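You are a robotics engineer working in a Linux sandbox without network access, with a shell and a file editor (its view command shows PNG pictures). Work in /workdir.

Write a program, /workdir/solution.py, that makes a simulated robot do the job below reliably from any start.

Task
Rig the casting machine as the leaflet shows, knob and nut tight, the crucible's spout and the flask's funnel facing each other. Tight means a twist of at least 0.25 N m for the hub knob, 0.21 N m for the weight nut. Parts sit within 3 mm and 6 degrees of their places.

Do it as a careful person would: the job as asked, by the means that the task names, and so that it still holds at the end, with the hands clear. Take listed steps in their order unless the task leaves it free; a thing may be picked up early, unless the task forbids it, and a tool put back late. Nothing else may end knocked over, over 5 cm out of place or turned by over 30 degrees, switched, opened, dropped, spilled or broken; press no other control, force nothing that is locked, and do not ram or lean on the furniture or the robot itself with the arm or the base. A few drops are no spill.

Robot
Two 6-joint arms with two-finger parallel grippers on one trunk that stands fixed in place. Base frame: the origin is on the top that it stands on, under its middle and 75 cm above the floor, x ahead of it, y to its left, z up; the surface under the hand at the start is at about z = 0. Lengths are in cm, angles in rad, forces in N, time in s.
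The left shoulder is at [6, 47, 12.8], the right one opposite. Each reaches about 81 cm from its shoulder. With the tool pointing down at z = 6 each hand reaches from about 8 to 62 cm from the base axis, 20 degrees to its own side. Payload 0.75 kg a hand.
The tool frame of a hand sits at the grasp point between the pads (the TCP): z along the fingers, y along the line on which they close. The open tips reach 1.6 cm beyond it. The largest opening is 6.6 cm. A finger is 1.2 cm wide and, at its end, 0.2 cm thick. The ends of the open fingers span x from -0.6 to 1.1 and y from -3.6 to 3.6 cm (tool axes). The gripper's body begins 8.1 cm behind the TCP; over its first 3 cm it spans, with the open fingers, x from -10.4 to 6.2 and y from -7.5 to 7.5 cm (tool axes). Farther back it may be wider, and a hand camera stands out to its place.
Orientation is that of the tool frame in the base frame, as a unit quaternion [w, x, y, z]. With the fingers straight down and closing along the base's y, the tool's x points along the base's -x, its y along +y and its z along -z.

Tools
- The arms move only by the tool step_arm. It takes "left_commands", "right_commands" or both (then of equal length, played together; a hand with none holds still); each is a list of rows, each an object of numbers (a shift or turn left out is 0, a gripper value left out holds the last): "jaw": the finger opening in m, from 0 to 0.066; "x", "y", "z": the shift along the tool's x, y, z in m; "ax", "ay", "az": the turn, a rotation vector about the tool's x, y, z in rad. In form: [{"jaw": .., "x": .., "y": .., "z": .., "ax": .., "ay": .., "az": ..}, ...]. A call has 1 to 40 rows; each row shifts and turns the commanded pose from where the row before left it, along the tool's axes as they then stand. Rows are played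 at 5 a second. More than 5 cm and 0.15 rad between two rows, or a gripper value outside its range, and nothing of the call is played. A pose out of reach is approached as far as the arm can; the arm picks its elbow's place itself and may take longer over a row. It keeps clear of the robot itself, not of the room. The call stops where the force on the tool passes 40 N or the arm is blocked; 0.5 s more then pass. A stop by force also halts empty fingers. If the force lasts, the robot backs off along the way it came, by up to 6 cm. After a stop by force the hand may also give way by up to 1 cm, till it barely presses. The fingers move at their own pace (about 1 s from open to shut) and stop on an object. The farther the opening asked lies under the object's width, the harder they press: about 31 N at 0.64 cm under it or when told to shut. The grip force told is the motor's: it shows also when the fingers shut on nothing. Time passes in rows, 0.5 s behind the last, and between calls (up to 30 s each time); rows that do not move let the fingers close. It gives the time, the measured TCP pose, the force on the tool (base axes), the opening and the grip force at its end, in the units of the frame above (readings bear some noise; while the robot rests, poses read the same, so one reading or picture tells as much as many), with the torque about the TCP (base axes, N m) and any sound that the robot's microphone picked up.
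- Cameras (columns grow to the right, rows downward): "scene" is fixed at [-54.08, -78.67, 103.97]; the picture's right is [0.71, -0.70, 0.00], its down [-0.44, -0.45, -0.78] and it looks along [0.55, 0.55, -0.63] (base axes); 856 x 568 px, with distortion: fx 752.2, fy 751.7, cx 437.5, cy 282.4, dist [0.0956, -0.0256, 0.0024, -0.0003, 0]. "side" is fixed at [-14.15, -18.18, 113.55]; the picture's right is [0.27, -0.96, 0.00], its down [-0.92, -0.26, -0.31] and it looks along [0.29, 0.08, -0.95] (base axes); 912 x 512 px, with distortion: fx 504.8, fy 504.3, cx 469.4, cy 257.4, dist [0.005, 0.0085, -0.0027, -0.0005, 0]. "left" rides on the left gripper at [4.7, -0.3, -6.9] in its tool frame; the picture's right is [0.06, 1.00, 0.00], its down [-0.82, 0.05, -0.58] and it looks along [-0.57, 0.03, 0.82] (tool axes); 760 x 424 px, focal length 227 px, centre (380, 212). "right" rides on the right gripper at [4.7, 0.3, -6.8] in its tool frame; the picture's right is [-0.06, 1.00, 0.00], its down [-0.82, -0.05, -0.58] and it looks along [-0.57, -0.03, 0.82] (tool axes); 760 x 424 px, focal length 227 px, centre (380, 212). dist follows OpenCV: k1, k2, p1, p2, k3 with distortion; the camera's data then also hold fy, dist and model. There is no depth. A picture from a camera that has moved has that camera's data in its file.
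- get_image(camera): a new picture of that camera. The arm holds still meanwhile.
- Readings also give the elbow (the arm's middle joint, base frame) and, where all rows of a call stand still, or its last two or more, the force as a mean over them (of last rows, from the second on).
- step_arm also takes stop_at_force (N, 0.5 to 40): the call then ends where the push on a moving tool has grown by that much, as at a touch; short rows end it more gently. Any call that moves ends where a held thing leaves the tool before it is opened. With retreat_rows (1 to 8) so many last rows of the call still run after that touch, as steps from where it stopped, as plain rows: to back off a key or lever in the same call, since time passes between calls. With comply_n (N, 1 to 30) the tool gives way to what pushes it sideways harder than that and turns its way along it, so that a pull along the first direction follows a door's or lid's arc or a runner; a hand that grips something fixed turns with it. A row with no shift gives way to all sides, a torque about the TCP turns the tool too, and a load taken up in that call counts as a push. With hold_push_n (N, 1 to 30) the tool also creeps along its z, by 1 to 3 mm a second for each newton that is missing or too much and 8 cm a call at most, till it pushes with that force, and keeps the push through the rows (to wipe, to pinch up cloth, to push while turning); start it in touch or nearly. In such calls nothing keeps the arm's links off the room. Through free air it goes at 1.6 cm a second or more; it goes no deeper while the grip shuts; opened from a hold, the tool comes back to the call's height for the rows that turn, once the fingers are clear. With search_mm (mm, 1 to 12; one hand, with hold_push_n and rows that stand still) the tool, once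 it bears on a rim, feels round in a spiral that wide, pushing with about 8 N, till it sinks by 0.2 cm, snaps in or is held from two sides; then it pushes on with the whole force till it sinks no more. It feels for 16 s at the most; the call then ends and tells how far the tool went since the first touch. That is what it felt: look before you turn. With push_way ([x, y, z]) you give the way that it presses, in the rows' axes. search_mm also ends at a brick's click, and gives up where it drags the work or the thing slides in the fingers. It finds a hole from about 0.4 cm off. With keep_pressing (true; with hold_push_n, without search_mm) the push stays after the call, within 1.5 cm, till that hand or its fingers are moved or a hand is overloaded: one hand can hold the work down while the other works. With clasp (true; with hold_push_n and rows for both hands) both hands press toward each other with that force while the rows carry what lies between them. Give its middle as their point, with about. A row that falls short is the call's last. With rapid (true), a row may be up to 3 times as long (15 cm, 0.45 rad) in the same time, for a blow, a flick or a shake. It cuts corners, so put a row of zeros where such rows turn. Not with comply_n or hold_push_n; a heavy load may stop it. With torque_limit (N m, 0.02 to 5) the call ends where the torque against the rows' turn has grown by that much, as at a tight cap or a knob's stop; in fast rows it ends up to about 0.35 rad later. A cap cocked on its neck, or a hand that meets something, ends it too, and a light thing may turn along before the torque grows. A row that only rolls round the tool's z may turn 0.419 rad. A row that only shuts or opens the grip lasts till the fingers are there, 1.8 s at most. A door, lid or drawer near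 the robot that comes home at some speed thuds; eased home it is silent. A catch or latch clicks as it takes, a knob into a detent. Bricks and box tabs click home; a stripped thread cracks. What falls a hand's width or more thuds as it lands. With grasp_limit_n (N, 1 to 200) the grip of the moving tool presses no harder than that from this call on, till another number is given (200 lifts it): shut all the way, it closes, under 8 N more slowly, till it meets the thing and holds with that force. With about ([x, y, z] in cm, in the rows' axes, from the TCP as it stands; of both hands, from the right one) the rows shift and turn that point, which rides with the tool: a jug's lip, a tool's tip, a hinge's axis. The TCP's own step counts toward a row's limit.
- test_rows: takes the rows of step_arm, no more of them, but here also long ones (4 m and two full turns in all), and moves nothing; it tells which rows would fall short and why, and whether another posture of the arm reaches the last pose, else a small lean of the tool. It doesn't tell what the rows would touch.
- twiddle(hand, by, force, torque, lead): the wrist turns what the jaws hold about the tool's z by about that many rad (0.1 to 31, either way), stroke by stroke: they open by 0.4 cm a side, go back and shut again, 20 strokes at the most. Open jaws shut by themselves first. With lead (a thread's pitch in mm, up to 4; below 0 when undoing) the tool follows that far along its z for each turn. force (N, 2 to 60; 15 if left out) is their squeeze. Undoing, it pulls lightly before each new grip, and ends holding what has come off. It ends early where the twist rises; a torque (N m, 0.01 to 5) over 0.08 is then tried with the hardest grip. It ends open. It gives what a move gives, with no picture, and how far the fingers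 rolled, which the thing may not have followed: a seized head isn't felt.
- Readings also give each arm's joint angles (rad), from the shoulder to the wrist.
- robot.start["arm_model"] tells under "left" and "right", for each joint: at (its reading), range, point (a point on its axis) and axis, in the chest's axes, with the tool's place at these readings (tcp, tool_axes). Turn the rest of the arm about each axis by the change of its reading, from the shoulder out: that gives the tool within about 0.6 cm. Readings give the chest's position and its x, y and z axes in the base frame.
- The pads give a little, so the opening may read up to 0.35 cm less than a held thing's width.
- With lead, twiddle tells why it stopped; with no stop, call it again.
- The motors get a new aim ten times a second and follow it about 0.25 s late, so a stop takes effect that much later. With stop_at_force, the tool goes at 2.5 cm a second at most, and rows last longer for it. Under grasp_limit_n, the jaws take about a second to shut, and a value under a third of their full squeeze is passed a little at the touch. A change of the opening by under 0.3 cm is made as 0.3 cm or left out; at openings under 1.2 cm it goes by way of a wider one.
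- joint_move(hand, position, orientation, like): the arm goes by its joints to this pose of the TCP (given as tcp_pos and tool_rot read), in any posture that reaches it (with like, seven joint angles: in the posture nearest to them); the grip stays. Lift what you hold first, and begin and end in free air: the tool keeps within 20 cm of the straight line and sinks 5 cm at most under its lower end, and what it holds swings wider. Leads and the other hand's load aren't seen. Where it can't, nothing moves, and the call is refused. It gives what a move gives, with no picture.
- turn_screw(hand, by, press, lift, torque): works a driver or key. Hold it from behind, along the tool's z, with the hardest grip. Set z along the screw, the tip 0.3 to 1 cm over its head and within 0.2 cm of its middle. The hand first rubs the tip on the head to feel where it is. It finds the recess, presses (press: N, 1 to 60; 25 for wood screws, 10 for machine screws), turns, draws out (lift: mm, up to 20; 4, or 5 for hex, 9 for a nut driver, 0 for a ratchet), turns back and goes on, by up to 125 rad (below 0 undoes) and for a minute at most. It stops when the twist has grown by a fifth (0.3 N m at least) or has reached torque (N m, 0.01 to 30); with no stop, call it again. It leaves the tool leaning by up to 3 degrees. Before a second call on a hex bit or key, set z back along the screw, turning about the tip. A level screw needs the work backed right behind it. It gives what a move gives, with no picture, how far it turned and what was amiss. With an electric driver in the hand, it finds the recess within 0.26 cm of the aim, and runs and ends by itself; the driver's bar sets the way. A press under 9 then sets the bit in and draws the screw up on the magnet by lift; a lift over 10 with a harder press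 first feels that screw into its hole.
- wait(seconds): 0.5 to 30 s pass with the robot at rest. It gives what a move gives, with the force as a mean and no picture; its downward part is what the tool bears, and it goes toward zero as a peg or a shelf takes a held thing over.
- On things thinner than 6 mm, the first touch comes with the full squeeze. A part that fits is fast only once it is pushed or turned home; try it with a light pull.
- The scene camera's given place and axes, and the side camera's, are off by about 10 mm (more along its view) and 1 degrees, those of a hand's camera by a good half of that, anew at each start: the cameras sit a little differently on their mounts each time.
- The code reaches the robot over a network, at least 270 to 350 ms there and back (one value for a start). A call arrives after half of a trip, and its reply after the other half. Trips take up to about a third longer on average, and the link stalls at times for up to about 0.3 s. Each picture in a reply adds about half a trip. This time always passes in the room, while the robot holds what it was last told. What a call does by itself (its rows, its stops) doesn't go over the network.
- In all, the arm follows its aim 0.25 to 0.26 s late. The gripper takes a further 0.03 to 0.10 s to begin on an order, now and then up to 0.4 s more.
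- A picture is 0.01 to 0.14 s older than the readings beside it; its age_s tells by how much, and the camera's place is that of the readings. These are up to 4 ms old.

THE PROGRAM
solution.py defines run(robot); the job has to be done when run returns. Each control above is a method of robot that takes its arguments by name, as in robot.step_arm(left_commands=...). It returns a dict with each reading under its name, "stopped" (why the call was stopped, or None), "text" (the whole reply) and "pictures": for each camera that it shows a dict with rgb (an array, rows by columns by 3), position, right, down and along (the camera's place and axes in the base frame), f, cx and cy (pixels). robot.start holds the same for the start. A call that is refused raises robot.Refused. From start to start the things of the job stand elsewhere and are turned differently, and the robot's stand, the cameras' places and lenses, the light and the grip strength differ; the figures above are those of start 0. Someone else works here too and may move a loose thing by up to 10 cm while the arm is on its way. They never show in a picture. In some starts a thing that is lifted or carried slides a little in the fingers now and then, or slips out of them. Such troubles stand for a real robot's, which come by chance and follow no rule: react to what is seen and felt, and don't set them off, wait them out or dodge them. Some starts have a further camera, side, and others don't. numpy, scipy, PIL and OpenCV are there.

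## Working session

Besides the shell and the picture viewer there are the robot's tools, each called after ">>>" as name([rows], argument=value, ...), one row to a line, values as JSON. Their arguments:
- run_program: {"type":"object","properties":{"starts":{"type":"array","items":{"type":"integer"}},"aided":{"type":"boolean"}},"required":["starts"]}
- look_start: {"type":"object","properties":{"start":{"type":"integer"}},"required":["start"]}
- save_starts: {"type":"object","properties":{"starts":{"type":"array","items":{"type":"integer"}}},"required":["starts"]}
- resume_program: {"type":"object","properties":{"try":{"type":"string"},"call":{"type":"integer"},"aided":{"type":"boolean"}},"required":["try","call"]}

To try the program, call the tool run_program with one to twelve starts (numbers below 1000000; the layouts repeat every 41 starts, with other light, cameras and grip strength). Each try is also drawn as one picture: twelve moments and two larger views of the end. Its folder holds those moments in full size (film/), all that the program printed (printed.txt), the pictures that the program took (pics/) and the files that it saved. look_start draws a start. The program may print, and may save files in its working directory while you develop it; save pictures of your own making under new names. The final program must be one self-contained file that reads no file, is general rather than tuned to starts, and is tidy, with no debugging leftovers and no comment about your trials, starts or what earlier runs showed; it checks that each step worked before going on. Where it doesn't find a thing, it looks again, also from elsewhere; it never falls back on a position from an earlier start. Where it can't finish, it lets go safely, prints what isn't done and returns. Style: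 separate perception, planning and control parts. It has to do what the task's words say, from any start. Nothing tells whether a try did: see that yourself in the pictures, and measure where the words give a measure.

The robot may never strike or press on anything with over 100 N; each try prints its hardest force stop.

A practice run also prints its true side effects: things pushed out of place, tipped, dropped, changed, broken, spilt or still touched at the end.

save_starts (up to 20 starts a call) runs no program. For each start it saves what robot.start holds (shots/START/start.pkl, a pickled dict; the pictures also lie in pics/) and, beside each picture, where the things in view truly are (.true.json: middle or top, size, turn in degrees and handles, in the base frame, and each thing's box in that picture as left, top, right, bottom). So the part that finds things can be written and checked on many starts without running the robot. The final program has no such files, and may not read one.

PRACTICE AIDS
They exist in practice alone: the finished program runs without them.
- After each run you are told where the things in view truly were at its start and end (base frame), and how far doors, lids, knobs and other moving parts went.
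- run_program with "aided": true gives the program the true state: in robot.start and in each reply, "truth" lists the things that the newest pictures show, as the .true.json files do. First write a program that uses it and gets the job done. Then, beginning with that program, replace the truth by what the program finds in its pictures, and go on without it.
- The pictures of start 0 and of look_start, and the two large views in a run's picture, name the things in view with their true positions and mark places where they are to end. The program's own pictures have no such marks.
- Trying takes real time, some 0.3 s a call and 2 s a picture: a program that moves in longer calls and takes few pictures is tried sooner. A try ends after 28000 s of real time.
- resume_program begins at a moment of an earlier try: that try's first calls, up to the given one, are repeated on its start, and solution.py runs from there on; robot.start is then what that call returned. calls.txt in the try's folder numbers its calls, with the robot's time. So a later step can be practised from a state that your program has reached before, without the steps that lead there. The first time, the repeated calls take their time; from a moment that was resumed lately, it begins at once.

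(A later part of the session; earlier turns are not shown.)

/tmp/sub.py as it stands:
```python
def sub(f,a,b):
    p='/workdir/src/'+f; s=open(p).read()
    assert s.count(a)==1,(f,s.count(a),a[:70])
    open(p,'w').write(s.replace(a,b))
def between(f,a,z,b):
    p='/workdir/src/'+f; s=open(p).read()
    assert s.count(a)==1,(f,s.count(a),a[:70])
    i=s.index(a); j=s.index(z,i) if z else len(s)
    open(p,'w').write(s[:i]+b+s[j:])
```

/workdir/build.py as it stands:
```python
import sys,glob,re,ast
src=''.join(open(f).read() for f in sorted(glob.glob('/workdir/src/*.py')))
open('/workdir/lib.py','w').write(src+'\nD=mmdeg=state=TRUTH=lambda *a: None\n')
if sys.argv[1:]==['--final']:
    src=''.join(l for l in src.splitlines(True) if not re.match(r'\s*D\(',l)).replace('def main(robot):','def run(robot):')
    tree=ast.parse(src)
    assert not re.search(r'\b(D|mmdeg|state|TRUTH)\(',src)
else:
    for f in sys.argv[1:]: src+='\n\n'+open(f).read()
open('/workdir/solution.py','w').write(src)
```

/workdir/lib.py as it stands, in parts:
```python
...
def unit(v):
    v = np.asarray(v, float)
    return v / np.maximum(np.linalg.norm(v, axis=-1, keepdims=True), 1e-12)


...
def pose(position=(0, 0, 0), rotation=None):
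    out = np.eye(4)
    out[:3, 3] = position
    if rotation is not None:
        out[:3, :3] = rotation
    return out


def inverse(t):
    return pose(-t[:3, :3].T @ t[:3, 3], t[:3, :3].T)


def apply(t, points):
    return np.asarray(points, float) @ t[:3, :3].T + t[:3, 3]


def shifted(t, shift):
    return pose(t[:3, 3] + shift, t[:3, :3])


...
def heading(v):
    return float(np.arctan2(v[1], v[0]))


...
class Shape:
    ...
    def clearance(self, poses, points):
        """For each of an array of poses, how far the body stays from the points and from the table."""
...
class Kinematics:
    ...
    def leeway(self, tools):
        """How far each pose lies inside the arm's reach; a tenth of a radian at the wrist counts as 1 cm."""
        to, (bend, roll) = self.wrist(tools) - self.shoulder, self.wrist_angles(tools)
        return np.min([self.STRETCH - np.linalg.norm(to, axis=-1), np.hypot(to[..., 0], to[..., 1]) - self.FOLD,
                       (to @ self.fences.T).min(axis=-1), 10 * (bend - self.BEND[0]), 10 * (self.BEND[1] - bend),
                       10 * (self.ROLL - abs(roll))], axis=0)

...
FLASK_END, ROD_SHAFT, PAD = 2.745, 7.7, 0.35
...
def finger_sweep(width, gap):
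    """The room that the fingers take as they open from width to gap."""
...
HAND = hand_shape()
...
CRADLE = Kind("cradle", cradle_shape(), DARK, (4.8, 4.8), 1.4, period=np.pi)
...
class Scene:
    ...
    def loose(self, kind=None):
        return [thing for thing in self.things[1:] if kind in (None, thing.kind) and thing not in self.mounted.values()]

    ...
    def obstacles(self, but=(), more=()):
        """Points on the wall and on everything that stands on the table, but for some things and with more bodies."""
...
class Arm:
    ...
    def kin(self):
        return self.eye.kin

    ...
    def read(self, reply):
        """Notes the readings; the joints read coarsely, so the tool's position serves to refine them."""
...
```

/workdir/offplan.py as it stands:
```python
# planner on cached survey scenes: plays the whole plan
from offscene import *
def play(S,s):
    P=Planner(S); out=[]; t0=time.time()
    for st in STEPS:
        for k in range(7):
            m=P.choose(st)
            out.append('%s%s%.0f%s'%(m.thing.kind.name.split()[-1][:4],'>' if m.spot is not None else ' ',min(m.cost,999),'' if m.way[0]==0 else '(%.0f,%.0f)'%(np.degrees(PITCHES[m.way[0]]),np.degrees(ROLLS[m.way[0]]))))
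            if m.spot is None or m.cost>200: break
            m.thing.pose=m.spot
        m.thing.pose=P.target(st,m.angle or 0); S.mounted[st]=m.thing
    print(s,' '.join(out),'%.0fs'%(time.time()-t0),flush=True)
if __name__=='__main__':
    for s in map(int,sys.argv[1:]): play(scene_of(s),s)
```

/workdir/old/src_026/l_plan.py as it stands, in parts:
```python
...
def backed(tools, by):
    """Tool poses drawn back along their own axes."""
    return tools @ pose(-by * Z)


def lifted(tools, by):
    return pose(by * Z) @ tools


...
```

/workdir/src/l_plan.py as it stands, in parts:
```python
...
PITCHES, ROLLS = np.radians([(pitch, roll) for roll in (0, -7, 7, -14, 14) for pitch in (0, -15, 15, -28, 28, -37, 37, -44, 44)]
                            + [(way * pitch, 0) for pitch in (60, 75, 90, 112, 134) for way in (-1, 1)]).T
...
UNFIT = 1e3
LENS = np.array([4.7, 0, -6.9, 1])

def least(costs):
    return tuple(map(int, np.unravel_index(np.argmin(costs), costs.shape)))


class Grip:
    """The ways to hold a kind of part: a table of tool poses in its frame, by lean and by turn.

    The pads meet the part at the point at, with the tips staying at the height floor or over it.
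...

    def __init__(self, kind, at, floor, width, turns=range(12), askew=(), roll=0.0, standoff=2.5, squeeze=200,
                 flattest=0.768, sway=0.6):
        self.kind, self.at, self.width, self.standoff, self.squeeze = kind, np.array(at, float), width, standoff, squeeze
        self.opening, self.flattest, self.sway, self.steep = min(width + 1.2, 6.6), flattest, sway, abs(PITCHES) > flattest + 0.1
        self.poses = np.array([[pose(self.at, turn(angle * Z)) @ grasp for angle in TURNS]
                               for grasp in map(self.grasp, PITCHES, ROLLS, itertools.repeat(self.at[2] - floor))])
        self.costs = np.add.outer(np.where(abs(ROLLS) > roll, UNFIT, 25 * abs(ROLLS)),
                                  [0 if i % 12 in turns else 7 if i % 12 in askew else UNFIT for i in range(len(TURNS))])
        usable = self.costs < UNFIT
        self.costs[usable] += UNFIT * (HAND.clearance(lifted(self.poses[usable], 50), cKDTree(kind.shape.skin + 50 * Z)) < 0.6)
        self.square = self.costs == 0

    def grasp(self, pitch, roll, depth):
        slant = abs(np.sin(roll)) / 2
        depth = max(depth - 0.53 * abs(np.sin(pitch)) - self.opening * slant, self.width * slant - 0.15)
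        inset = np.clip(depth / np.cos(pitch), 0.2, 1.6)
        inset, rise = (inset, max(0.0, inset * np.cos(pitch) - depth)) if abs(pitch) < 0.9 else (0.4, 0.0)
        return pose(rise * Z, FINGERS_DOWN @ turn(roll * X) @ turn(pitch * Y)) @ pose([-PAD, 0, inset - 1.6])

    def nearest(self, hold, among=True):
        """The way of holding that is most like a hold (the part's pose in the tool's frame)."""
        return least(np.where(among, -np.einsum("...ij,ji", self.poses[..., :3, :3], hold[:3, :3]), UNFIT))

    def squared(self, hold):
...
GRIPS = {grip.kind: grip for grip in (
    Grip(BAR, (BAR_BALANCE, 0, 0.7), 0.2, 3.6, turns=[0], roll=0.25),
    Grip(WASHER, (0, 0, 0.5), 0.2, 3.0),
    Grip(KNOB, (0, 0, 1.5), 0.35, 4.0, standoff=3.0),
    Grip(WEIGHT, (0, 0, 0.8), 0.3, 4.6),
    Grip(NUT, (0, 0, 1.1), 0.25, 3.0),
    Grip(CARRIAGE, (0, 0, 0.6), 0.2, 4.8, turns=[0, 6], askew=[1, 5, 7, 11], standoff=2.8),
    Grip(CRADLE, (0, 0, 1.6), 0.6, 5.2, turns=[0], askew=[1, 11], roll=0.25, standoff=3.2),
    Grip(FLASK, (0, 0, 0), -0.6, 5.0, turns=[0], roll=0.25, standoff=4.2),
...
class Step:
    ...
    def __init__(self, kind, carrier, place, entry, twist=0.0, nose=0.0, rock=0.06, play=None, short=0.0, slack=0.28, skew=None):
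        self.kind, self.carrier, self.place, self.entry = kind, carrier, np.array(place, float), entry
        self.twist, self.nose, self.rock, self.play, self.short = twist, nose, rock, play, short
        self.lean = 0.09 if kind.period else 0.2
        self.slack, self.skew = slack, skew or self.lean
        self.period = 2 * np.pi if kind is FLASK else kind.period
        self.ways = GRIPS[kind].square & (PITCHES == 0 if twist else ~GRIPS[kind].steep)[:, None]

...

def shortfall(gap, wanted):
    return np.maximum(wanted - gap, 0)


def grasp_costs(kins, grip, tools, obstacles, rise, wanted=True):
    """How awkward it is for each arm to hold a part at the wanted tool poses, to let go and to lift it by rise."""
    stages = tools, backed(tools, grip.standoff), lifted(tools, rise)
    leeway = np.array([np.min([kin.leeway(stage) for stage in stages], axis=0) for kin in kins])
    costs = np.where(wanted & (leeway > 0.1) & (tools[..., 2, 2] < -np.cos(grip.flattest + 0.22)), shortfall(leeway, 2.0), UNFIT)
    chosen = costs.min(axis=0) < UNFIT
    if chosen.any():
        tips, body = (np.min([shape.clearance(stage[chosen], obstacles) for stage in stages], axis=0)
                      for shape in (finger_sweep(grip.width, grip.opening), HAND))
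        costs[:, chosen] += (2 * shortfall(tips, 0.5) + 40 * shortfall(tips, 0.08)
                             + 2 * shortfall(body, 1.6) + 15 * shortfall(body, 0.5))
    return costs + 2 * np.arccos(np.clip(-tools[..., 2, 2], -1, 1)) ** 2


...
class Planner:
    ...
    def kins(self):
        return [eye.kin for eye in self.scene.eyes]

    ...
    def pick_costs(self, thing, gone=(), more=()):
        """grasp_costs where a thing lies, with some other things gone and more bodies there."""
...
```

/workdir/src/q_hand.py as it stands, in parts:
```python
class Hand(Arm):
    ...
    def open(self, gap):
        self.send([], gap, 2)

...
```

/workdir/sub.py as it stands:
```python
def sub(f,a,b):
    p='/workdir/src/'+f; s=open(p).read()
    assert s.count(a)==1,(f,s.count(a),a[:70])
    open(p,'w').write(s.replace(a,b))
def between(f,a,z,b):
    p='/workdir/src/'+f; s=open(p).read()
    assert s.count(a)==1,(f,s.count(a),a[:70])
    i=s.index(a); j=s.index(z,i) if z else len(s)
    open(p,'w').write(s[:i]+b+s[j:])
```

```bash
cd /workdir && cat > /tmp/e.py <<'E'
from sub import *
sub('l_plan.py','''    def __init__(self, kind, at, floor, width, turns=range(12), askew=(), roll=0.0, standoff=2.5, squeeze=200,
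                 flattest=0.768, sway=0.6):''','''    def __init__(self, kind, at, floor, width, turns=range(12), askew=(), roll=0.0, standoff=2.5, squeeze=200,
                 flattest=0.768, sway=0.6, opening=None):''')
sub('l_plan.py','''        self.opening, self.flattest, self.sway, self.steep = min(width + 1.2, 6.6), flattest, sway, abs(PITCHES) > flattest + 0.1
''','''        self.opening, self.flattest, self.sway, self.steep = opening or width + 1.2, flattest, sway, abs(PITCHES) > flattest + 0.1
''')
sub('l_plan.py','''        self.square = self.costs == 0

''','''        self.square = self.costs == 0
        for way in map(tuple, np.argwhere(usable & ~self.square)):
            low, high = self.flanks(self.poses[way])
            self.poses[way] = self.poses[way] @ pose((low + high) / 2 * Y)
            self.costs[way] += 30 * shortfall((self.opening - high + low) / 2, 0.4)

    def flanks(self, tool):
        """How far the part reaches toward either finger of a tool at its grasp."""
        x, y, z = apply(inverse(tool), self.kind.shape.skin).T
        between = y[(abs(x - PAD) < 0.7 + 0.29 * (1.6 - z)) & (z < 1.8)]
        return between.min(), between.max()

''')
sub('l_plan.py','''def least(costs):
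    return tuple(map(int, np.unravel_index(np.argmin(costs), costs.shape)))
''','''def least(costs):
    return tuple(map(int, np.unravel_index(np.argmin(costs), costs.shape)))


def shortfall(gap, wanted):
    return np.maximum(wanted - gap, 0)
''')
sub('l_plan.py','''def shortfall(gap, wanted):
    return np.maximum(wanted - gap, 0)


def grasp_costs''','''def grasp_costs''')
sub('l_plan.py','''askew=[1, 5, 7, 11], standoff=2.8),''','''askew=[1, 5, 7, 11], standoff=2.8, opening=6.2),''')
sub('l_plan.py','''askew=[1, 11], roll=0.25, standoff=3.2),''','''askew=[1, 11], roll=0.25, standoff=3.2, opening=6.6),''')
E
./py /tmp/e.py && python3 build.py x_dev.py && cat srv.py ask; rm -f /tmp/srv_a.*; (./py srv.py 042_start123 791 a > /tmp/srv_a.log 2>&1 &) ; sleep 5; cat /tmp/srv_a.log
```

```text
# ./py srv.py RUN N [NAME] & : replays RUN up to call N with the run's own solution, then serves ./ask NAME script.py
import sys,os,ast,io,traceback,contextlib,glob,time
run,N=sys.argv[1],int(sys.argv[2]); name=sys.argv[3] if len(sys.argv)>3 else 'a'
G={'__name__':'sol'}; exec(compile(open('/workdir/runs/%s/solution.py'%run).read(),'solution.py','exec'),G)
G['PROXY']=P=G['Proxy'](None,'/workdir/runs/'+run,N,record=False); D=G['D']; G['D']=lambda *a:None
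try: G['main'](P)
except G['EndOfRecord'] as e:
    tb=e.__traceback__; fr=[]
    while tb: fr.append(tb.tb_frame); tb=tb.tb_next
G['D']=D; G['FR']={f.f_code.co_name:f.f_locals for f in fr}; G['job']=G['FR']['main']['job']; G['scene']=G['job'].scene; G['planner']=G['job'].planner
def reload(*names):
    """all functions and methods from src, and the named assignments"""
    for f in sorted(glob.glob('/workdir/src/*.py')):
        for n in ast.parse(open(f).read()).body:
            run_=lambda node,ns: exec(compile(ast.Module([node],[]),f,'exec'),G,ns)
            if isinstance(n,ast.FunctionDef) and n.name!='main': run_(n,G)
            elif isinstance(n,ast.Assign) and any(isinstance(x,ast.Name) and x.id in names for t in n.targets for x in ast.walk(t)): run_(n,G)
            elif isinstance(n,ast.ClassDef):
                if n.name not in G: run_(n,G); continue
                for m in n.body:
                    if isinstance(m,(ast.FunctionDef,ast.Assign)) and getattr(m,'name','')!='__init__':
                        ns=dict(vars(G[n.name])); old=dict(ns); run_(m,ns); ns={k:v for k,v in ns.items() if old.get(k) is not v}
                        for k,v in ns.items(): setattr(G[n.name],k,v)
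G['reload']=reload; G['time']=time
q='/tmp/srv_'+name; open(q+'.ready','w').close()
while True:
    if os.path.exists(q+'.in'):
        src=open(q+'.in').read(); os.remove(q+'.in'); out=io.StringIO()
        with contextlib.redirect_stdout(out):
            G['LOGF']=out
            try: exec(src,G)
            except BaseException: traceback.print_exc(file=out,limit=-3)
        open(q+'.tmp','w').write(out.getvalue()); os.rename(q+'.tmp',q+'.out')
    time.sleep(0.1)
#!/bin/bash
q=/tmp/srv_$1; while [ ! -e $q.ready ]; do sleep 1; done; rm -f $q.out; cat > $q.in0; mv $q.in0 $q.in; while [ ! -e $q.out ]; do sleep 0.2; done; cat $q.out
```

```bash
cd /workdir && for s in 124 125; do echo == $s; grep -B7 "do not get down" runs/042_start$s/log.txt | grep -v route | cut -c1-200; done; echo == 126; grep -B8 -A3 "no free way" runs/042_start126/log.txt | cut -c1-200
```

```text
== 124
[541]   mounted weight cov 1.00 [('0.62', 176, array([-0.4,  0.4,  1. , -3.4, -1.1, -0.1])), ('0.60', 179, array([-0.9,  0.6,  2.3, -0.3, -1.6,  0. ])), ('0.60', 181, array([-1. ,  0.6,  2.5, -0.1, -1
[541] placed weight [ 0.3  0.8  0.1 -1.7 -3.5  0. ] ('truth', [37.6, 8.1, 10.9], 129.0, 0)
[541] ===== weight nut : weight nut cost 53.6 (0, np.int64(53), 22) None [36.55 43.45  1.48] [38.06 43.44  1.42] tilt 3.13
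[544]   loose weight nut sup 0.79 cov 0.98 n 148 [ 1.2 -1.5  0.8 -0.2 -1.2 -0.1]
[546]   loose weight nut sup 0.73 cov 0.98 n 191 [-0.   0.2 -0.5  0.4  1.1  0.2]
[547] at grasp [-1.  -3.   3.   0.3 -0.9 -0.6] gap 4.16/0 F [-17.6  -1.   19.6] Tz 0.00 j5 -0.62
[547] TROUBLE the fingers do not get down to the weight nut ['gap 4.16/0 F [-17.6  -1.   19.6] Tz 0.00 j5 -0.62', 'gap 6.59/0 F [ 0.   0.  -1.3] Tz -0.03 j5 0.16']
[548] ===== weight nut : weight nut cost 54.9 (0, np.int64(54), 10) None [38.6  44.    1.48] [38.17 43.32  1.45] tilt 3.13
[551]   loose weight nut sup 0.70 cov 0.99 n 125 [ 1.4  0.4  0.5  0.4 -1.9 -0.1]
[553]   loose weight nut sup 0.65 cov 0.81 n 157 [ 0.6  0.3 -0.1 -1.3  0.3  0.2]
[554] at grasp [-1.3 -2.2  3.4  0.2 -0.5 -0.4] gap 4.26/1 F [-17.1  -2.6  18.8] Tz 0.38 j5 2.55
[554] TROUBLE the fingers do not get down to the weight nut ['gap 4.26/1 F [-17.1  -2.6  18.8] Tz 0.38 j5 2.55', 'gap 6.59/0 F [ 0.   0.  -1.3] Tz -0.03 j5 0.16']
[555] ===== weight nut : weight nut cost 47.4 (0, np.int64(53), 14) None [36.55 43.45  1.48] [38.37 43.39  1.49] tilt 3.12
[557]   loose weight nut sup 0.77 cov 0.92 n 151 [-2.9  0.3 -1.2  1.1  1.5  0.1]
[559]   loose weight nut sup 0.73 cov 0.92 n 194 [ 0.5 -0.3  0.4 -0.   0.1 -0. ]
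[560] at grasp [ 2.6 -3.6  4.1 -0.5 -0.9 -0.1] gap 4.19/1 F [ 4.9 -2.8  3.5] Tz 0.07 j5 -0.30
[560] TROUBLE the fingers do not get down to the weight nut ['gap 4.19/1 F [ 4.9 -2.8  3.5] Tz 0.07 j5 -0.30', 'gap 6.59/0 F [ 0.   0.  -1.3] Tz -0.03 j5 0.16']
== 125
[448]   mounted weight cov 0.98 [('0.75', 141, array([-0.6, -0.2,  0.4,  1.3, -1.7,  0. ])), ('0.74', 142, array([-0.8, -0.3,  0.3,  0.9, -0.8, -0. ])), ('0.74', 140, array([-0.8, -0.2,  0.3,  1.4, -0
[448] placed weight [-0.6 -0.2  0.4  1.3 -1.7  0. ] ('truth', [32.4, 23.0, 9.5], -169.0, 0)
[448] ===== weight : weight cost 6.4 (0, 4, 12) 4.974188368183839 None [28.86 20.56 -0.11] tilt 0.05
[451]   loose weight sup 0.89 cov 0.99 n 134 [ 1.  -0.3 -1.2 -1.4 -5.8  0.2]
[453]   loose weight sup 0.78 cov 0.98 n 172 [-1.3  0.4  0.8  1.3  2.1  0. ]
[454] at grasp [-1.1  1.1  1.7 -0.2 -0.2 -0.1] gap 5.74/0 F [-9.1  7.3  8.6] Tz -0.26 j5 -1.26
[454] TROUBLE the fingers do not get down to the weight ['gap 5.74/0 F [-9.1  7.3  8.6] Tz -0.26 j5 -1.26', 'gap 6.37/0 F [1.1 0.4 1.3] Tz 0.02 j5 0.16']
[455] ===== weight : weight cost 7.7 (0, 3, 0) 4.974188368183839 None [28.83 20.57 -0.15] tilt 0.10
[458]   loose weight sup 0.74 cov 1.00 n 164 [ 0.2  0.2  0.5  2.   3.2 -0.4]
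[460]   loose weight sup 0.63 cov 1.00 n 207 [-0.4  0.4  0.5  0.3  0.2 -4.3]
[461] at grasp [-1.3 -0.2  1.   0.1  0.4 -0.2] gap 5.71/0 F [-11.8  10.2  13. ] Tz -0.43 j5 1.51
[461] TROUBLE the fingers do not get down to the weight ['gap 5.71/0 F [-11.8  10.2  13. ] Tz -0.43 j5 1.51', 'gap 6.37/0 F [1.1 0.4 1.3] Tz 0.02 j5 0.16']
[462] ===== weight : weight cost 9.8 (0, 6, 12) 1.5707963267948966 None [28.81 20.62 -0.05] tilt 0.03
[465]   loose weight sup 0.82 cov 0.99 n 169 [-0.1 -0.5 -0.6 -0.7 -1.  -0. ]
[467]   loose weight sup 0.72 cov 0.99 n 178 [ 0.6  0.  -0.1 -2.3 -3.8  1.8]
[468] at grasp [ 0.1 -1.8  2.  -0.5 -0.1  0.2] gap 5.67/0 F [-12.6  12.6  11.7] Tz -0.45 j5 -0.73
[468] TROUBLE the fingers do not get down to the weight ['gap 5.67/0 F [-12.6  12.6  11.7] Tz -0.45 j5 -0.73', 'gap 6.37/0 F [1.1 0.4 1.3] Tz 0.02 j5 0.16']
== 126
[762]   loose crucible sup 0.78 cov 1.00 n 331 [-0.9  0.   0.5 -0.1 -0.   0.3]
[762]   turn [24, -6, -9, -7, -6, -7, -7, -5, -4, -7, -4, -3, -3, -5, -5, -5, -5, -2, -5, -3, -4, -7, -5, -3]
[764]   loose crucible sup 0.72 cov 1.00 n 401 [-0.1  0.5 -0.1  0.1  0.1  0.1]
[764]   turn [20, -11, -8, -9, -8, -8, -6, -3, -5, -5, -6, -6, -4, -5, -5, -5, -5, -3, -5, -8, -7, -8, -14, -9]
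[765] at grasp [ 0.1 -0.4 -0.1 -0.   0.   0.2] gap 6.11/0 F [ 0.6 -0.   1.1] Tz 0.01 j5 0.77
[766] closed gap 4.54/11 F [0.2 0.4 2.4] Tz 0.01 j5 0.78
[768]   held sup 0.66 n 380 [-1.3  0.1 -1.7 -0.1 -0.5 -0.1] moved 0.67 n 374 [-1.1  0.1 -1.8 -0.1 -0.3 -0.1]
[768] route inf None [ 37.87 -10.38  16.03]
[768] TROUBLE the right arm has no free way ['gap 6.59/0 F [ 0.2  0.2 -0.9] Tz -0.04 j5 0.02', 'gap 4.54/12 F [ 0.   0.2 -1.6] Tz 0.03 j5 0.78']
[770] route 0.77 32 [ 47.31 -33.69   5.92]
[772]   held sup 0.73 n 380 [ 0.1  0.  -0.3 -0.  -0.1 -0.1] moved 0.73 n 380 [ 0.2  0.  -0.4 -0.  -0.  -0.1]
[774]   press 0.40 behind -0.01 [ 0.6  0.3 -4.1 -0.   0.   0. ] gap 4.54/12 F [ 0.  -0.1  0.5] Tz 0.03 j5 2.68
```

```bash
cd /workdir && timeout 550 ./ask a <<'E'
import re
src=open('/workdir/src/l_plan.py').read()
ns=G if 'G' in globals() else globals()
import ast
for n in ast.parse(src).body:
    if isinstance(n,ast.ClassDef) and n.name=='Grip' or isinstance(n,ast.Assign) and getattr(n.targets[0],'id','')=='GRIPS':
        exec(compile(ast.Module([n],[]),'x','exec'),globals())
t=scene.loose(CRADLE)[0]
print(t.pose[:3,3], np.degrees(heading(t.pose[:3,0])))
c=planner.pick_costs(t); g=GRIPS[CRADLE]
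for k in np.argsort(c,axis=None)[:10]:
    a,i,j=np.unravel_index(k,c.shape); tool=t.pose@g.poses[i,j]; kin=planner.kins[a]
    print(a,i,j,'pitch %d roll %d cost %.1f grip %.1f'%(np.degrees(PITCHES[i]),np.degrees(ROLLS[i]),c[a,i,j],g.costs[i,j]),'leeway %.1f'%kin.leeway(tool), np.round(g.flanks(g.poses[i,j]),2))
for i in (8,17,26,35,44):
  for j in (12,13):
    tool=t.pose@g.poses[i,j]; kin=planner.kins[1]; print(i,j,'pitch %d roll %d cost %.1f grip %.1f'%(np.degrees(PITCHES[i]),np.degrees(ROLLS[i]),c[1,i,j],g.costs[i,j]),[round(float(kin.leeway(s)),2) for s in (tool,backed(tool,3.2),lifted(tool,3))], HAND.clearance(tool[None],scene.obstacles([t])), kin.hand)
E
```

```text
[  1.78 -12.19  -0.04] 119.72655502418422
1 8 13 pitch 44 roll 0 cost 15.2 grip 11.9 leeway 0.1 [-3.06  3.06]
1 26 13 pitch 44 roll 7 cost 15.7 grip 13.7 leeway 1.3 [-3.02  3.02]
1 16 1 pitch -44 roll -7 cost 19.6 grip 13.7 leeway 0.9 [-3.02  3.02]
1 44 12 pitch 44 roll 14 cost 21.8 grip 6.1 leeway 0.5 [-2.85  2.85]
1 34 0 pitch -44 roll -14 cost 28.1 grip 6.1 leeway 0.2 [-2.85  2.85]
1 42 13 pitch 37 roll 14 cost 29.3 grip 21.8 leeway 0.7 [-3.19  3.19]
1 44 13 pitch 44 roll 14 cost 32.3 grip 21.8 leeway 2.1 [-3.19  3.19]
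1 32 1 pitch -37 roll -14 cost 33.9 grip 21.8 leeway 0.3 [-3.19  3.19]
1 34 1 pitch -44 roll -14 cost 38.6 grip 21.8 leeway 1.7 [-3.19  3.19]
1 0 0 pitch 0 roll 0 cost 1000.0 grip 0.0 leeway -12.5 [-2.6  2.6]
8 12 pitch 44 roll 0 cost 1001.2 grip 0.0 [-2.27, -0.73, -2.27] [1.5] 19.97328716073676
8 13 pitch 44 roll 0 cost 15.2 grip 11.9 [0.11, 2.0, 0.11] [1.49] 19.97328716073676
17 12 pitch 44 roll -7 cost 1004.3 grip 3.1 [-3.3, -1.97, -3.29] [1.55] 19.97328716073676
17 13 pitch 44 roll -7 cost 1012.2 grip 11.0 [-0.54, 1.21, -0.54] [1.53] 19.97328716073676
26 12 pitch 44 roll 7 cost 1004.3 grip 3.1 [-0.68, 1.05, -0.68] [1.54] 19.97328716073676
26 13 pitch 44 roll 7 cost 15.7 grip 13.7 [1.32, 3.36, 1.32] [1.55] 19.97328716073676
35 12 pitch 44 roll -14 cost 1009.1 grip 6.1 [-4.79, -3.66, -4.79] [0.93] 19.97328716073676
35 13 pitch 44 roll -14 cost 1021.0 grip 17.5 [-1.65, -0.04, -1.65] [0.91] 19.97328716073676
44 12 pitch 44 roll 14 cost 21.8 grip 6.1 [0.48, 2.42, 0.48] [0.91] 19.97328716073676
44 13 pitch 44 roll 14 cost 32.3 grip 21.8 [2.08, 4.27, 2.08] [0.94] 19.97328716073676
```

```bash
cd /workdir && timeout 550 ./ask a <<'E'
for i,j in ((8,13),(26,13),(26,12),(44,12),(42,12)):
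    tool=t.pose@g.poses[i,j]
    tips=np.array([(x, way * g.opening / 2, 1.6, 1) for x in (-0.15, 0.9) for way in (-1, 1)])
    print(i,j,np.round((tool@tips.T)[2],2), finger_sweep(g.width,g.opening).clearance(tool[None],scene.obstacles([t])), np.round(apply(inverse(t.pose)@tool,[[PAD,w*2.65,1.6] for w in (-1,1)]),2).tolist(), unit((tool@LENS)[:3]-apply(t.pose,g.at))[2])
E
```

```text
8 13 [0.58 0.57 1.31 1.3 ] [0.57] [[-0.11, 2.78, 0.97], [1.26, -2.34, 0.97]] 0.9687448282188504
26 13 [1.42 0.6  2.14 1.33] [0.58] [[-0.53, 2.84, 1.72], [0.83, -2.24, 1.08]] 0.9562030226334159
26 12 [1.4  0.58 2.12 1.3 ] [0.55] [[0.22, 2.68, 1.7], [0.22, -2.58, 1.05]] 0.9539527465379073
44 12 [ 1.55 -0.07  2.25  0.64] [-0.11] [[0.46, 2.63, 1.76], [0.46, -2.51, 0.48]] 0.9350166784617832
42 12 [ 1.58 -0.03  2.19  0.58] [-0.08] [[0.36, 2.57, 1.75], [0.36, -2.57, 0.47]] 0.956547327393372
```

```bash
cd /workdir && cat > /tmp/e.py <<'E'
from sub import *
sub('l_plan.py','''Grip(CRADLE, (0, 0, 1.6), 0.6''','''Grip(CRADLE, (0, 0, 1.9), 0.6''')
E
./py /tmp/e.py && python3 build.py x_dev.py && timeout 550 ./ask a <<'E'
src=open('/workdir/src/l_plan.py').read()
for n in ast.parse(src).body:
    if isinstance(n,ast.ClassDef) and n.name=='Grip' or isinstance(n,ast.Assign) and getattr(n.targets[0],'id','')=='GRIPS':
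        exec(compile(ast.Module([n],[]),'x','exec'),globals())
t=scene.loose(CRADLE)[0]; g=GRIPS[CRADLE]; p0=t.pose.copy()
for dx in (0,-0.4,-0.8,0.5):
  t.pose=shifted(p0,dx*X); c=planner.pick_costs(t); print(dx)
  for k in np.argsort(c,axis=None)[:4]:
    a,i,j=np.unravel_index(k,c.shape); tool=t.pose@g.poses[i,j]; kin=planner.kins[a]
    print('  ',a,i,j,'pitch %d roll %d cost %.1f grip %.1f'%(np.degrees(PITCHES[i]),np.degrees(ROLLS[i]),c[a,i,j],g.costs[i,j]),'leeway %.1f'%kin.leeway(tool), np.round(g.flanks(g.poses[i,j]),2))
t.pose=p0
for kind,g in GRIPS.items():
    u=g.costs<UNFIT; print(kind.name, g.opening, u.sum(), g.square.sum(), np.round(np.unique(np.round(g.costs[u])),1))
E
pkill -f srv.py; timeout 500 ./py offplan.py 0 22 29 2>&1 | tail -50 | cut -c1-160
```

```text
0
   1 44 12 pitch 44 roll 14 cost 10.3 grip 6.1 leeway 0.5 [-2.74  2.74]
   1 34 0 pitch -44 roll -14 cost 13.9 grip 6.1 leeway 0.3 [-2.74  2.74]
   1 26 13 pitch 44 roll 7 cost 17.8 grip 15.6 leeway 1.1 [-3.09  3.09]
   1 42 13 pitch 37 roll 14 cost 19.9 grip 17.2 leeway 0.8 [-3.04  3.04]
-0.4
   1 44 12 pitch 44 roll 14 cost 10.7 grip 6.1 leeway 0.1 [-2.74  2.74]
   1 26 13 pitch 44 roll 7 cost 18.2 grip 15.6 leeway 0.7 [-3.09  3.09]
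   1 42 13 pitch 37 roll 14 cost 20.3 grip 17.2 leeway 0.4 [-3.04  3.04]
   1 16 1 pitch -44 roll -7 cost 22.5 grip 15.6 leeway 0.3 [-3.09  3.09]
-0.8
   1 26 13 pitch 44 roll 7 cost 18.6 grip 15.6 leeway 0.3 [-3.09  3.09]
   1 44 13 pitch 44 roll 14 cost 24.1 grip 20.8 leeway 1.3 [-3.16  3.16]
   1 34 1 pitch -44 roll -14 cost 27.8 grip 20.8 leeway 1.0 [-3.16  3.16]
   0 0 0 pitch 0 roll 0 cost 1000.0 grip 0.0 leeway -18.7 [-2.6  2.6]
0.5
   1 44 12 pitch 44 roll 14 cost 9.9 grip 6.1 leeway 1.0 [-2.74  2.74]
   1 34 0 pitch -44 roll -14 cost 13.5 grip 6.1 leeway 0.8 [-2.74  2.74]
   1 8 13 pitch 44 roll 0 cost 15.0 grip 11.9 leeway 0.3 [-3.06  3.06]
   1 26 13 pitch 44 roll 7 cost 17.4 grip 15.6 leeway 1.6 [-3.09  3.09]
casting arm 4.8 53 11 [0. 3. 6.]
washer 4.2 456 456 [0.]
hub knob 5.2 456 456 [0.]
weight 5.8 456 456 [0.]
weight nut 4.2 456 456 [0.]
carriage 6.2 228 76 [ 0.  7.  8.  9. 10.]
cradle 6.6 330 38 [ 0.  3.  6.  7.  8.  9. 11. 12. 13. 14. 15. 16. 17. 18. 21.]
flask 6.2 110 38 [0. 3. 6.]
crucible 6.05 518 190 [ 0.  3.  7. 10. 12.]
stop rod 2.5999999999999996 456 456 [0.]
0 arm 1 wash 2 knob 4 weig 0 weig 1 weig 3(28,0) nut 3 carr 4 crad>17(44,14) crad 0 flas 1 cruc 2(-15,0) rod 1 5s
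22 crad>4 arm 3(15,0) wash 8(44,0) knob 0 weig 0 weig 1 weig 4(-15,0) nut 1 carr 3 crad 0 flas>9(0,7) flas 0 cruc 0 rod 1 6s
29 flas>4(-15,0) arm 1 wash 6(37,0) knob 0 weig 1 weig 4(15,0) weig 8 nut 1 carr 1 crad>9(28,7) crad 0 flas 0 cruc>4 cruc 0 rod 1 4s
```

```bash
cd /workdir; pgrep -f srv.py
```

```text
(no output)
```

>>> run_program(starts=[123,130,131,132,133,134,135,136], aided=true)

```text
start 123: the program ran to its end; ended at 2597 s after 1138 calls; force stops 0; side effects: none; picture: runs/043_start123/film.png
truly, at the start (base frame, cm): casting arm middle [30.5, -2.2, 4.9], turned -170.0 degrees; thick washer middle [45.6, 34.0, 1.4], turned 72.0 degrees; counterweight middle [30.8, 18.3, 0.7], turned -105.0 degrees; counterweight middle [13.7, 21.7, 0.7], turned -9.0 degrees; counterweight middle [38.4, 37.1, 1.7], turned 7.0 degrees; stop rod middle [44.2, 39.7, 6.0], turned -97.0 degrees; flask cradle middle [2.3, -12.3, 1.4], turned -60.0 degrees; plaster flask middle [27.4, -14.1, 2.5], turned -104.0 degrees; crucible carriage middle [46.3, -34.6, 0.9], turned 40.0 degrees; crucible middle [43.9, -16.0, 1.9], turned 21.0 degrees; hub knob middle [28.8, 30.5, 1.5], turned 110.0 degrees; weight nut middle [30.4, 10.9, 1.2], turned 88.0 degrees; flask chock middle [34.5, -18.0, 1.2], turned -90.0 degrees; arm rest middle [21.9, 5.7, 0.6], turned -82.0 degrees; casting machine leaflet middle [61.4, -1.6, 13.3], turned -90.0 degrees; weight board middle [33.8, 37.5, 1.5], turned -97.0 degrees
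truly, at the end (base frame, cm): casting arm middle [37.5, 4.7, 9.9], turned -90.0 degrees; thick washer middle [37.5, 6.4, 7.8], turned 8.0 degrees; counterweight middle [37.6, 18.0, 10.9], turned 99.0 degrees; counterweight middle [37.6, 18.0, 9.5], turned -113.0 degrees; counterweight middle [37.6, 17.9, 8.1], turned 51.0 degrees; stop rod middle [33.9, 1.3, 5.8], turned -110.0 degrees; flask cradle middle [37.4, -7.7, 8.7], turned 90.0 degrees; plaster flask middle [37.4, -7.9, 11.0], turned -90.0 degrees; crucible carriage middle [37.5, -0.7, 8.3], turned -90.0 degrees; crucible middle [37.5, -1.4, 10.1], turned -94.0 degrees; hub knob middle [37.5, 6.5, 9.3], turned 128.0 degrees; weight nut middle [37.6, 18.0, 12.4], turned -43.0 degrees; stepped stick middle [37.0, -46.5, 8.0], turned -90.0 degrees; end knob middle [29.5, -46.5, 2.0], turned -90.0 degrees; stick board middle [33.5, -46.5, 1.0], turned -90.0 degrees; weight board middle [33.8, 37.5, 1.5], turned -97.0 degrees
Trouble: the casting arm does not go onto its place
Trouble: the left arm was held up (stopped in row 5 (left hand): the held thing left the tool; the commanded pose is now the measured one)
The machine is rigged.
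calls 1138 cpu 75 MB 276

start 130: the program ran to its end; ended at 2193 s after 942 calls; force stops 0; side effects: none; picture: runs/043_start130/film.png
truly, at the start (base frame, cm): casting arm middle [15.2, 16.2, 3.7], turned 83.0 degrees; thick washer middle [62.3, 23.5, 0.4], turned -58.0 degrees; counterweight middle [44.5, 8.3, 0.7], turned 168.0 degrees; counterweight middle [40.3, 40.0, 0.7], turned -142.0 degrees; counterweight middle [36.7, 20.2, 1.7], turned 46.0 degrees; stop rod middle [45.5, 27.0, 6.0], turned -90.0 degrees; flask cradle middle [19.9, -36.1, 1.4], turned -2.0 degrees; plaster flask middle [29.1, -14.9, 2.5], turned -177.0 degrees; crucible carriage middle [43.0, -15.9, 0.9], turned 45.0 degrees; crucible middle [35.2, -38.9, 1.9], turned -157.0 degrees; hub knob middle [25.3, 33.8, 1.1], turned 180.0 degrees; weight nut middle [28.2, 18.4, 1.8], turned 37.0 degrees; flask chock middle [34.5, -28.0, 1.2], turned -90.0 degrees; weight board middle [35.5, 23.5, 1.5], turned -90.0 degrees; arm rest middle [17.1, -1.7, 0.6], turned -99.0 degrees; casting machine leaflet middle [61.9, -3.5, 13.3], turned -90.0 degrees
truly, at the end (base frame, cm): casting arm middle [37.5, -5.3, 9.9], turned -90.0 degrees; thick washer middle [37.5, -3.5, 7.8], turned -10.0 degrees; counterweight middle [37.6, 8.0, 10.9], turned -160.0 degrees; counterweight middle [37.5, 8.0, 8.1], turned -66.0 degrees; counterweight middle [37.6, 8.0, 9.5], turned 101.0 degrees; stop rod middle [33.9, -8.8, 5.8], turned 11.0 degrees; flask cradle middle [37.5, -17.6, 8.8], turned 90.0 degrees; plaster flask middle [37.5, -17.7, 11.0], turned -90.0 degrees; crucible carriage middle [37.5, -10.7, 8.3], turned -90.0 degrees; crucible middle [37.5, -11.4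, 10.1], turned -89.0 degrees; hub knob middle [37.5, -3.5, 9.3], turned 71.0 degrees; weight nut middle [37.6, 8.0, 12.4], turned 122.0 degrees; stepped stick middle [37.0, -56.5, 8.0], turned -90.0 degrees; end knob middle [29.5, -56.5, 2.0], turned -90.0 degrees; stick board middle [33.5, -56.5, 1.0], turned -90.0 degrees; flask chock middle [34.5, -28.0, 1.2], turned -90.0 degrees
The machine is rigged.
calls 942 cpu 67 MB 290

start 131: the program ran to its end; ended at 2100 s after 952 calls; force stops 0; side effects: none; picture: runs/043_start131/film.png
truly, at the start (base frame, cm): casting arm middle [16.8, -9.6, 4.6], turned 93.0 degrees; thick washer middle [23.2, 15.2, 0.4], turned 166.0 degrees; counterweight middle [40.0, 11.6, 0.7], turned 87.0 degrees; counterweight middle [39.6, 41.0, 0.7], turned -46.0 degrees; counterweight middle [39.3, 24.8, 1.7], turned 179.0 degrees; stop rod middle [40.9, 30.0, 6.0], turned -89.0 degrees; flask cradle middle [41.6, -24.7, 1.4], turned -64.0 degrees; plaster flask middle [39.3, -11.8, 2.5], turned 41.0 degrees; crucible carriage middle [27.5, -13.6, 0.9], turned 73.0 degrees; crucible middle [6.7, -30.8, 1.9], turned 112.0 degrees; hub knob middle [5.0, 13.0, 1.1], turned -47.0 degrees; weight nut middle [56.1, 29.8, 0.8], turned -2.0 degrees; casting machine leaflet middle [56.9, 1.5, 13.3], turned -90.0 degrees; weight board middle [30.9, 26.2, 1.5], turned -89.0 degrees; flask chock middle [29.5, -23.0, 1.2], turned -90.0 degrees; arm rest middle [15.0, -6.1, 0.6], turned -69.0 degrees
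truly, at the end (base frame, cm): casting arm middle [32.5, -0.3, 9.9], turned -90.0 degrees; thick washer middle [32.5, 1.5, 7.8], turned -3.0 degrees; counterweight middle [32.6, 12.9, 10.9], turned 85.0 degrees; counterweight middle [32.5, 12.9, 8.1], turned 27.0 degrees; counterweight middle [32.5, 12.9, 9.5], turned 173.0 degrees; stop rod middle [28.9, -3.7, 5.8], turned -75.0 degrees; flask cradle middle [32.4, -12.7, 8.8], turned 90.0 degrees; plaster flask middle [32.4, -12.8, 11.0], turned -90.0 degrees; crucible carriage middle [32.4, -5.7, 8.3], turned 90.0 degrees; crucible middle [32.3, -6.5, 10.2], turned -92.0 degrees; hub knob middle [32.5, 1.5, 9.3], turned -162.0 degrees; weight nut middle [32.5, 13.0, 12.4], turned -92.0 degrees; stepped stick middle [32.0, -51.5, 8.0], turned -90.0 degrees; end knob middle [24.5, -51.5, 2.0], turned -90.0 degrees; stick board middle [28.5, -51.5, 1.0], turned -90.0 degrees; weight board middle [30.9, 26.2, 1.5], turned -88.0 degrees
Trouble: the right arm was held up (stopped in row 14 (right hand): the held thing left the tool; the commanded pose is now the measured one)
The machine is rigged.
calls 952 cpu 64 MB 271

start 132: the program ran to its end; ended at 2030 s after 868 calls; force stops 0; side effects: none; picture: runs/043_start132/film.png
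truly, at the start (base frame, cm): casting arm middle [28.5, -1.3, 4.5], turned -111.0 degrees; thick washer middle [13.2, 1.9, 0.4], turned -117.0 degrees; counterweight middle [14.7, 23.7, 0.7], turned 170.0 degrees; counterweight middle [32.1, 18.8, 1.7], turned -165.0 degrees; counterweight middle [39.2, 37.5, 0.7], turned 0.0 degrees; stop rod middle [45.5, 27.0, 6.0], turned -90.0 degrees; flask cradle middle [42.6, -15.4, 1.4], turned 79.0 degrees; plaster flask middle [26.6, -26.6, 2.5], turned -160.0 degrees; crucible carriage middle [43.1, -26.6, 0.9], turned -87.0 degrees; crucible middle [14.0, -21.4, 1.9], turned -52.0 degrees; hub knob middle [42.7, 9.7, 1.1], turned -131.0 degrees; weight nut middle [23.3, 35.5, 0.8], turned 44.0 degrees; flask chock middle [34.5, -28.0, 1.2], turned -90.0 degrees; arm rest middle [22.9, -3.5, 0.6], turned -90.0 degrees; weight board middle [35.5, 23.5, 1.5], turned -90.0 degrees; casting machine leaflet middle [59.9, -8.3, 13.3], turned -94.0 degrees
truly, at the end (base frame, cm): casting arm middle [37.5, -5.3, 9.9], turned -90.0 degrees; thick washer middle [37.5, -3.5, 7.8], turned 158.0 degrees; counterweight middle [37.6, 8.0, 8.1], turned -111.0 degrees; counterweight middle [37.6, 8.0, 9.5], turned 43.0 degrees; counterweight middle [37.6, 8.1, 10.9], turned 48.0 degrees; stop rod middle [33.9, -8.7, 5.8], turned -9.0 degrees; flask cradle middle [37.5, -17.7, 8.7], turned 90.0 degrees; plaster flask middle [37.5, -17.8, 11.0], turned -90.0 degrees; crucible carriage middle [37.5, -10.7, 8.3], turned 90.0 degrees; crucible middle [37.5, -11.4, 10.1], turned -88.0 degrees; hub knob middle [37.5, -3.5, 9.3], turned 14.0 degrees; weight nut middle [37.6, 8.0, 12.4], turned 111.0 degrees; stepped stick middle [37.0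, -56.5, 8.0], turned -90.0 degrees; end knob middle [29.5, -56.5, 2.0], turned -90.0 degrees; stick board middle [33.5, -56.5, 1.0], turned -90.0 degrees; flask chock middle [34.5, -28.0, 1.2], turned -90.0 degrees
The machine is rigged.
calls 868 cpu 57 MB 268

start 133: the program ran to its end; ended at 1972 s after 848 calls; force stops 0; side effects: none; picture: runs/043_start133/film.png
truly, at the start (base frame, cm): casting arm middle [27.2, 20.9, 3.7], turned 180.0 degrees; thick washer middle [52.8, 42.0, 0.4], turned -8.0 degrees; counterweight middle [29.0, -4.0, 0.7], turned -134.0 degrees; counterweight middle [52.9, 33.8, 0.7], turned -142.0 degrees; counterweight middle [14.5, 32.6, 0.7], turned -41.0 degrees; stop rod middle [45.5, 37.0, 6.0], turned -90.0 degrees; flask cradle middle [27.1, -33.5, 1.4], turned -174.0 degrees; plaster flask middle [27.0, 7.4, 2.5], turned 59.0 degrees; crucible carriage middle [42.3, -29.6, 0.9], turned -160.0 degrees; crucible middle [46.1, -18.0, 1.9], turned 3.0 degrees; hub knob middle [21.7, 27.2, 1.2], turned -93.0 degrees; weight nut middle [32.5, 45.3, 0.8], turned 143.0 degrees; flask chock middle [34.5, -18.0, 1.2], turned -90.0 degrees; arm rest middle [22.9, 6.5, 0.6], turned -90.0 degrees; weight board middle [35.5, 33.5, 1.5], turned -90.0 degrees; casting machine leaflet middle [62.0, 4.2, 13.3], turned -89.0 degrees
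truly, at the end (base frame, cm): casting arm middle [37.5, 4.7, 9.9], turned -91.0 degrees; thick washer middle [37.5, 6.5, 7.8], turned 89.0 degrees; counterweight middle [37.6, 18.0, 8.1], turned -123.0 degrees; counterweight middle [37.7, 18.0, 9.5], turned -144.0 degrees; counterweight middle [37.6, 18.0, 10.9], turned -11.0 degrees; stop rod middle [33.9, 1.2, 5.8], turned -127.0 degrees; flask cradle middle [37.3, -7.7, 8.8], turned -90.0 degrees; plaster flask middle [37.3, -7.6, 11.0], turned -90.0 degrees; crucible carriage middle [37.4, -0.6, 8.3], turned 89.0 degrees; crucible middle [37.4, -1.3, 10.2], turned -92.0 degrees; hub knob middle [37.5, 6.5, 9.3], turned -23.0 degrees; weight nut middle [37.6, 18.0, 12.4], turned 161.0 degrees; stepped stick middle [37.0, -46.5, 8.0], turned -90.0 degrees; end knob middle [29.5, -46.5, 2.0], turned -90.0 degrees; stick board middle [33.5, -46.5, 1.0], turned -90.0 degrees; weight board middle [35.5, 33.5, 1.5], turned -90.0 degrees
Trouble: the left arm was held up (stopped in row 22 (left hand): the held thing left the tool; the commanded pose is now the measured one)
The machine is rigged.
calls 848 cpu 60 MB 277

start 134: the program ran to its end; ended at 2058 s after 892 calls; force stops 0; side effects: none; picture: runs/043_start134/film.png
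truly, at the start (base frame, cm): casting arm middle [43.2, -20.0, 4.1], turned -85.0 degrees; thick washer middle [14.4, 7.6, 0.4], turned 70.0 degrees; counterweight middle [32.9, 16.5, 0.7], turned 18.0 degrees; counterweight middle [45.4, 10.7, 0.7], turned 113.0 degrees; counterweight middle [46.2, 19.3, 0.7], turned 136.0 degrees; stop rod middle [52.6, 36.0, 6.0], turned -86.0 degrees; flask cradle middle [26.0, -41.8, 1.4], turned 146.0 degrees; plaster flask middle [27.7, 1.5, 2.5], turned -75.0 degrees; crucible carriage middle [11.8, -15.0, 0.9], turned -150.0 degrees; crucible middle [32.8, -12.9, 1.9], turned -121.0 degrees; hub knob middle [14.9, 15.9, 1.1], turned -80.0 degrees; weight nut middle [37.8, 39.2, 1.0], turned 24.0 degrees; arm rest middle [23.0, 1.5, 0.6], turned -90.0 degrees; flask chock middle [34.5, -23.0, 1.2], turned -90.0 degrees; stepped stick middle [37.0, -51.5, 8.0], turned -90.0 degrees; end knob middle [29.5, -51.5, 2.0], turned -90.0 degrees
truly, at the end (base frame, cm): casting arm middle [37.5, -0.3, 9.9], turned -90.0 degrees; thick washer middle [37.5, 1.5, 7.8], turned 4.0 degrees; counterweight middle [37.5, 13.1, 10.9], turned 37.0 degrees; counterweight middle [37.5, 13.1, 9.5], turned -89.0 degrees; counterweight middle [37.5, 13.0, 8.1], turned 68.0 degrees; stop rod middle [33.9, -3.7, 5.8], turned -59.0 degrees; flask cradle middle [37.6, -12.6, 8.8], turned 90.0 degrees; plaster flask middle [37.6, -12.6, 11.0], turned -90.0 degrees; crucible carriage middle [37.5, -5.7, 8.3], turned 90.0 degrees; crucible middle [37.5, -6.4, 10.1], turned -90.0 degrees; hub knob middle [37.5, 1.5, 9.3], turned -64.0 degrees; weight nut middle [37.5, 13.0, 12.4], turned -61.0 degrees; stepped stick middle [37.0, -51.5, 8.0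], turned -90.0 degrees; end knob middle [29.5, -51.5, 2.0], turned -90.0 degrees; stick board middle [33.5, -51.5, 1.0], turned -90.0 degrees; weight board middle [42.7, 31.8, 1.5], turned -86.0 degrees
The machine is rigged.
calls 892 cpu 54 MB 281

start 135: the program ran to its end; ended at 2074 s after 917 calls; force stops 0; side effects: none; picture: runs/043_start135/film.png
truly, at the start (base frame, cm): casting arm middle [28.3, 4.2, 4.1], turned 95.0 degrees; thick washer middle [40.3, 23.4, 0.4], turned -42.0 degrees; counterweight middle [19.6, 20.2, 0.7], turned 157.0 degrees; counterweight middle [54.5, 34.7, 0.7], turned 155.0 degrees; counterweight middle [29.3, 37.6, 1.7], turned -100.0 degrees; stop rod middle [45.5, 37.0, 6.0], turned -90.0 degrees; flask cradle middle [47.2, -12.1, 1.4], turned -53.0 degrees; plaster flask middle [39.2, -8.1, 2.5], turned 102.0 degrees; crucible carriage middle [42.4, -23.9, 0.9], turned 149.0 degrees; crucible middle [11.3, -6.3, 1.9], turned -48.0 degrees; hub knob middle [11.4, 33.2, 1.1], turned 125.0 degrees; weight nut middle [38.6, 44.8, 0.8], turned 131.0 degrees; flask chock middle [34.5, -18.0, 1.2], turned -90.0 degrees; arm rest middle [23.0, 6.5, 0.6], turned -90.0 degrees; weight board middle [35.5, 33.5, 1.5], turned -90.0 degrees; casting machine leaflet middle [61.9, 6.5, 13.3], turned -90.0 degrees
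truly, at the end (base frame, cm): casting arm middle [37.5, 4.7, 9.9], turned -90.0 degrees; thick washer middle [37.5, 6.5, 7.8], turned -1.0 degrees; counterweight middle [37.5, 18.0, 8.1], turned 148.0 degrees; counterweight middle [37.5, 18.0, 10.9], turned -11.0 degrees; counterweight middle [37.5, 18.0, 9.5], turned -9.0 degrees; stop rod middle [33.9, 1.3, 5.8], turned -124.0 degrees; flask cradle middle [37.5, -7.7, 8.7], turned -90.0 degrees; plaster flask middle [37.5, -7.7, 11.0], turned -90.0 degrees; crucible carriage middle [37.5, -0.6, 8.3], turned 90.0 degrees; crucible middle [37.5, -1.3, 10.1], turned -90.0 degrees; hub knob middle [37.5, 6.5, 9.3], turned -172.0 degrees; weight nut middle [37.5, 18.0, 12.4], turned -91.0 degrees; stepped stick middle [37.0, -46.5, 8.0], turned -90.0 degrees; end knob middle [29.5, -46.5, 2.0], turned -90.0 degrees; stick board middle [33.5, -46.5, 1.0], turned -90.0 degrees; weight board middle [35.5, 33.5, 1.5], turned -90.0 degrees
The machine is rigged.
calls 917 cpu 53 MB 261

start 136: the program ran to its end; ended at 2245 s after 979 calls; force stops 0; side effects: none; picture: runs/043_start136/film.png
truly, at the start (base frame, cm): casting arm middle [13.6, 3.9, 3.7], turned -102.0 degrees; thick washer middle [40.9, 18.6, 0.4], turned 102.0 degrees; counterweight middle [58.2, 33.3, 1.7], turned 81.0 degrees; counterweight middle [15.8, 33.7, 0.7], turned -50.0 degrees; counterweight middle [42.0, 41.5, 1.7], turned 15.0 degrees; stop rod middle [56.8, 40.3, 6.0], turned -89.0 degrees; flask cradle middle [38.9, -4.9, 1.4], turned 109.0 degrees; plaster flask middle [16.6, -34.4, 2.5], turned -122.0 degrees; crucible carriage middle [18.1, -19.4, 0.9], turned 111.0 degrees; crucible middle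 [43.5, -15.2, 1.9], turned 3.0 degrees; hub knob middle [34.9, 37.3, 2.1], turned -142.0 degrees; weight nut middle [52.1, 33.9, 1.8], turned 159.0 degrees; flask chock middle [34.5, -18.0, 1.2], turned -90.0 degrees; weight board middle [46.9, 36.7, 1.5], turned -89.0 degrees; arm rest middle [23.0, 6.5, 0.6], turned -90.0 degrees; casting machine leaflet middle [60.9, 6.1, 13.3], turned -88.0 degrees
truly, at the end (base frame, cm): casting arm middle [37.5, 4.7, 9.9], turned -90.0 degrees; thick washer middle [37.4, 6.5, 7.8], turned -50.0 degrees; counterweight middle [37.6, 17.9, 10.9], turned 24.0 degrees; counterweight middle [37.6, 18.0, 9.5], turned -78.0 degrees; counterweight middle [37.6, 17.9, 8.1], turned 85.0 degrees; stop rod middle [33.9, 1.3, 5.8], turned 15.0 degrees; flask cradle middle [37.5, -7.7, 8.8], turned -91.0 degrees; plaster flask middle [37.5, -7.9, 11.0], turned -91.0 degrees; crucible carriage middle [37.5, -0.7, 8.3], turned -90.0 degrees; crucible middle [37.5, -1.4, 10.1], turned -90.0 degrees; hub knob middle [37.5, 6.5, 9.3], turned 25.0 degrees; weight nut middle [37.6, 18.0, 12.4], turned 18.0 degrees; stepped stick middle [37.0, -46.5, 8.0], turned -90.0 degrees; end knob middle [29.5, -46.5, 2.0], turned -90.0 degrees; stick board middle [33.5, -46.5, 1.0], turned -90.0 degrees; weight board middle [46.8, 36.7, 1.5], turned -89.0 degrees
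Trouble: the machine does not show
The machine is rigged.
calls 979 cpu 75 MB 274
```

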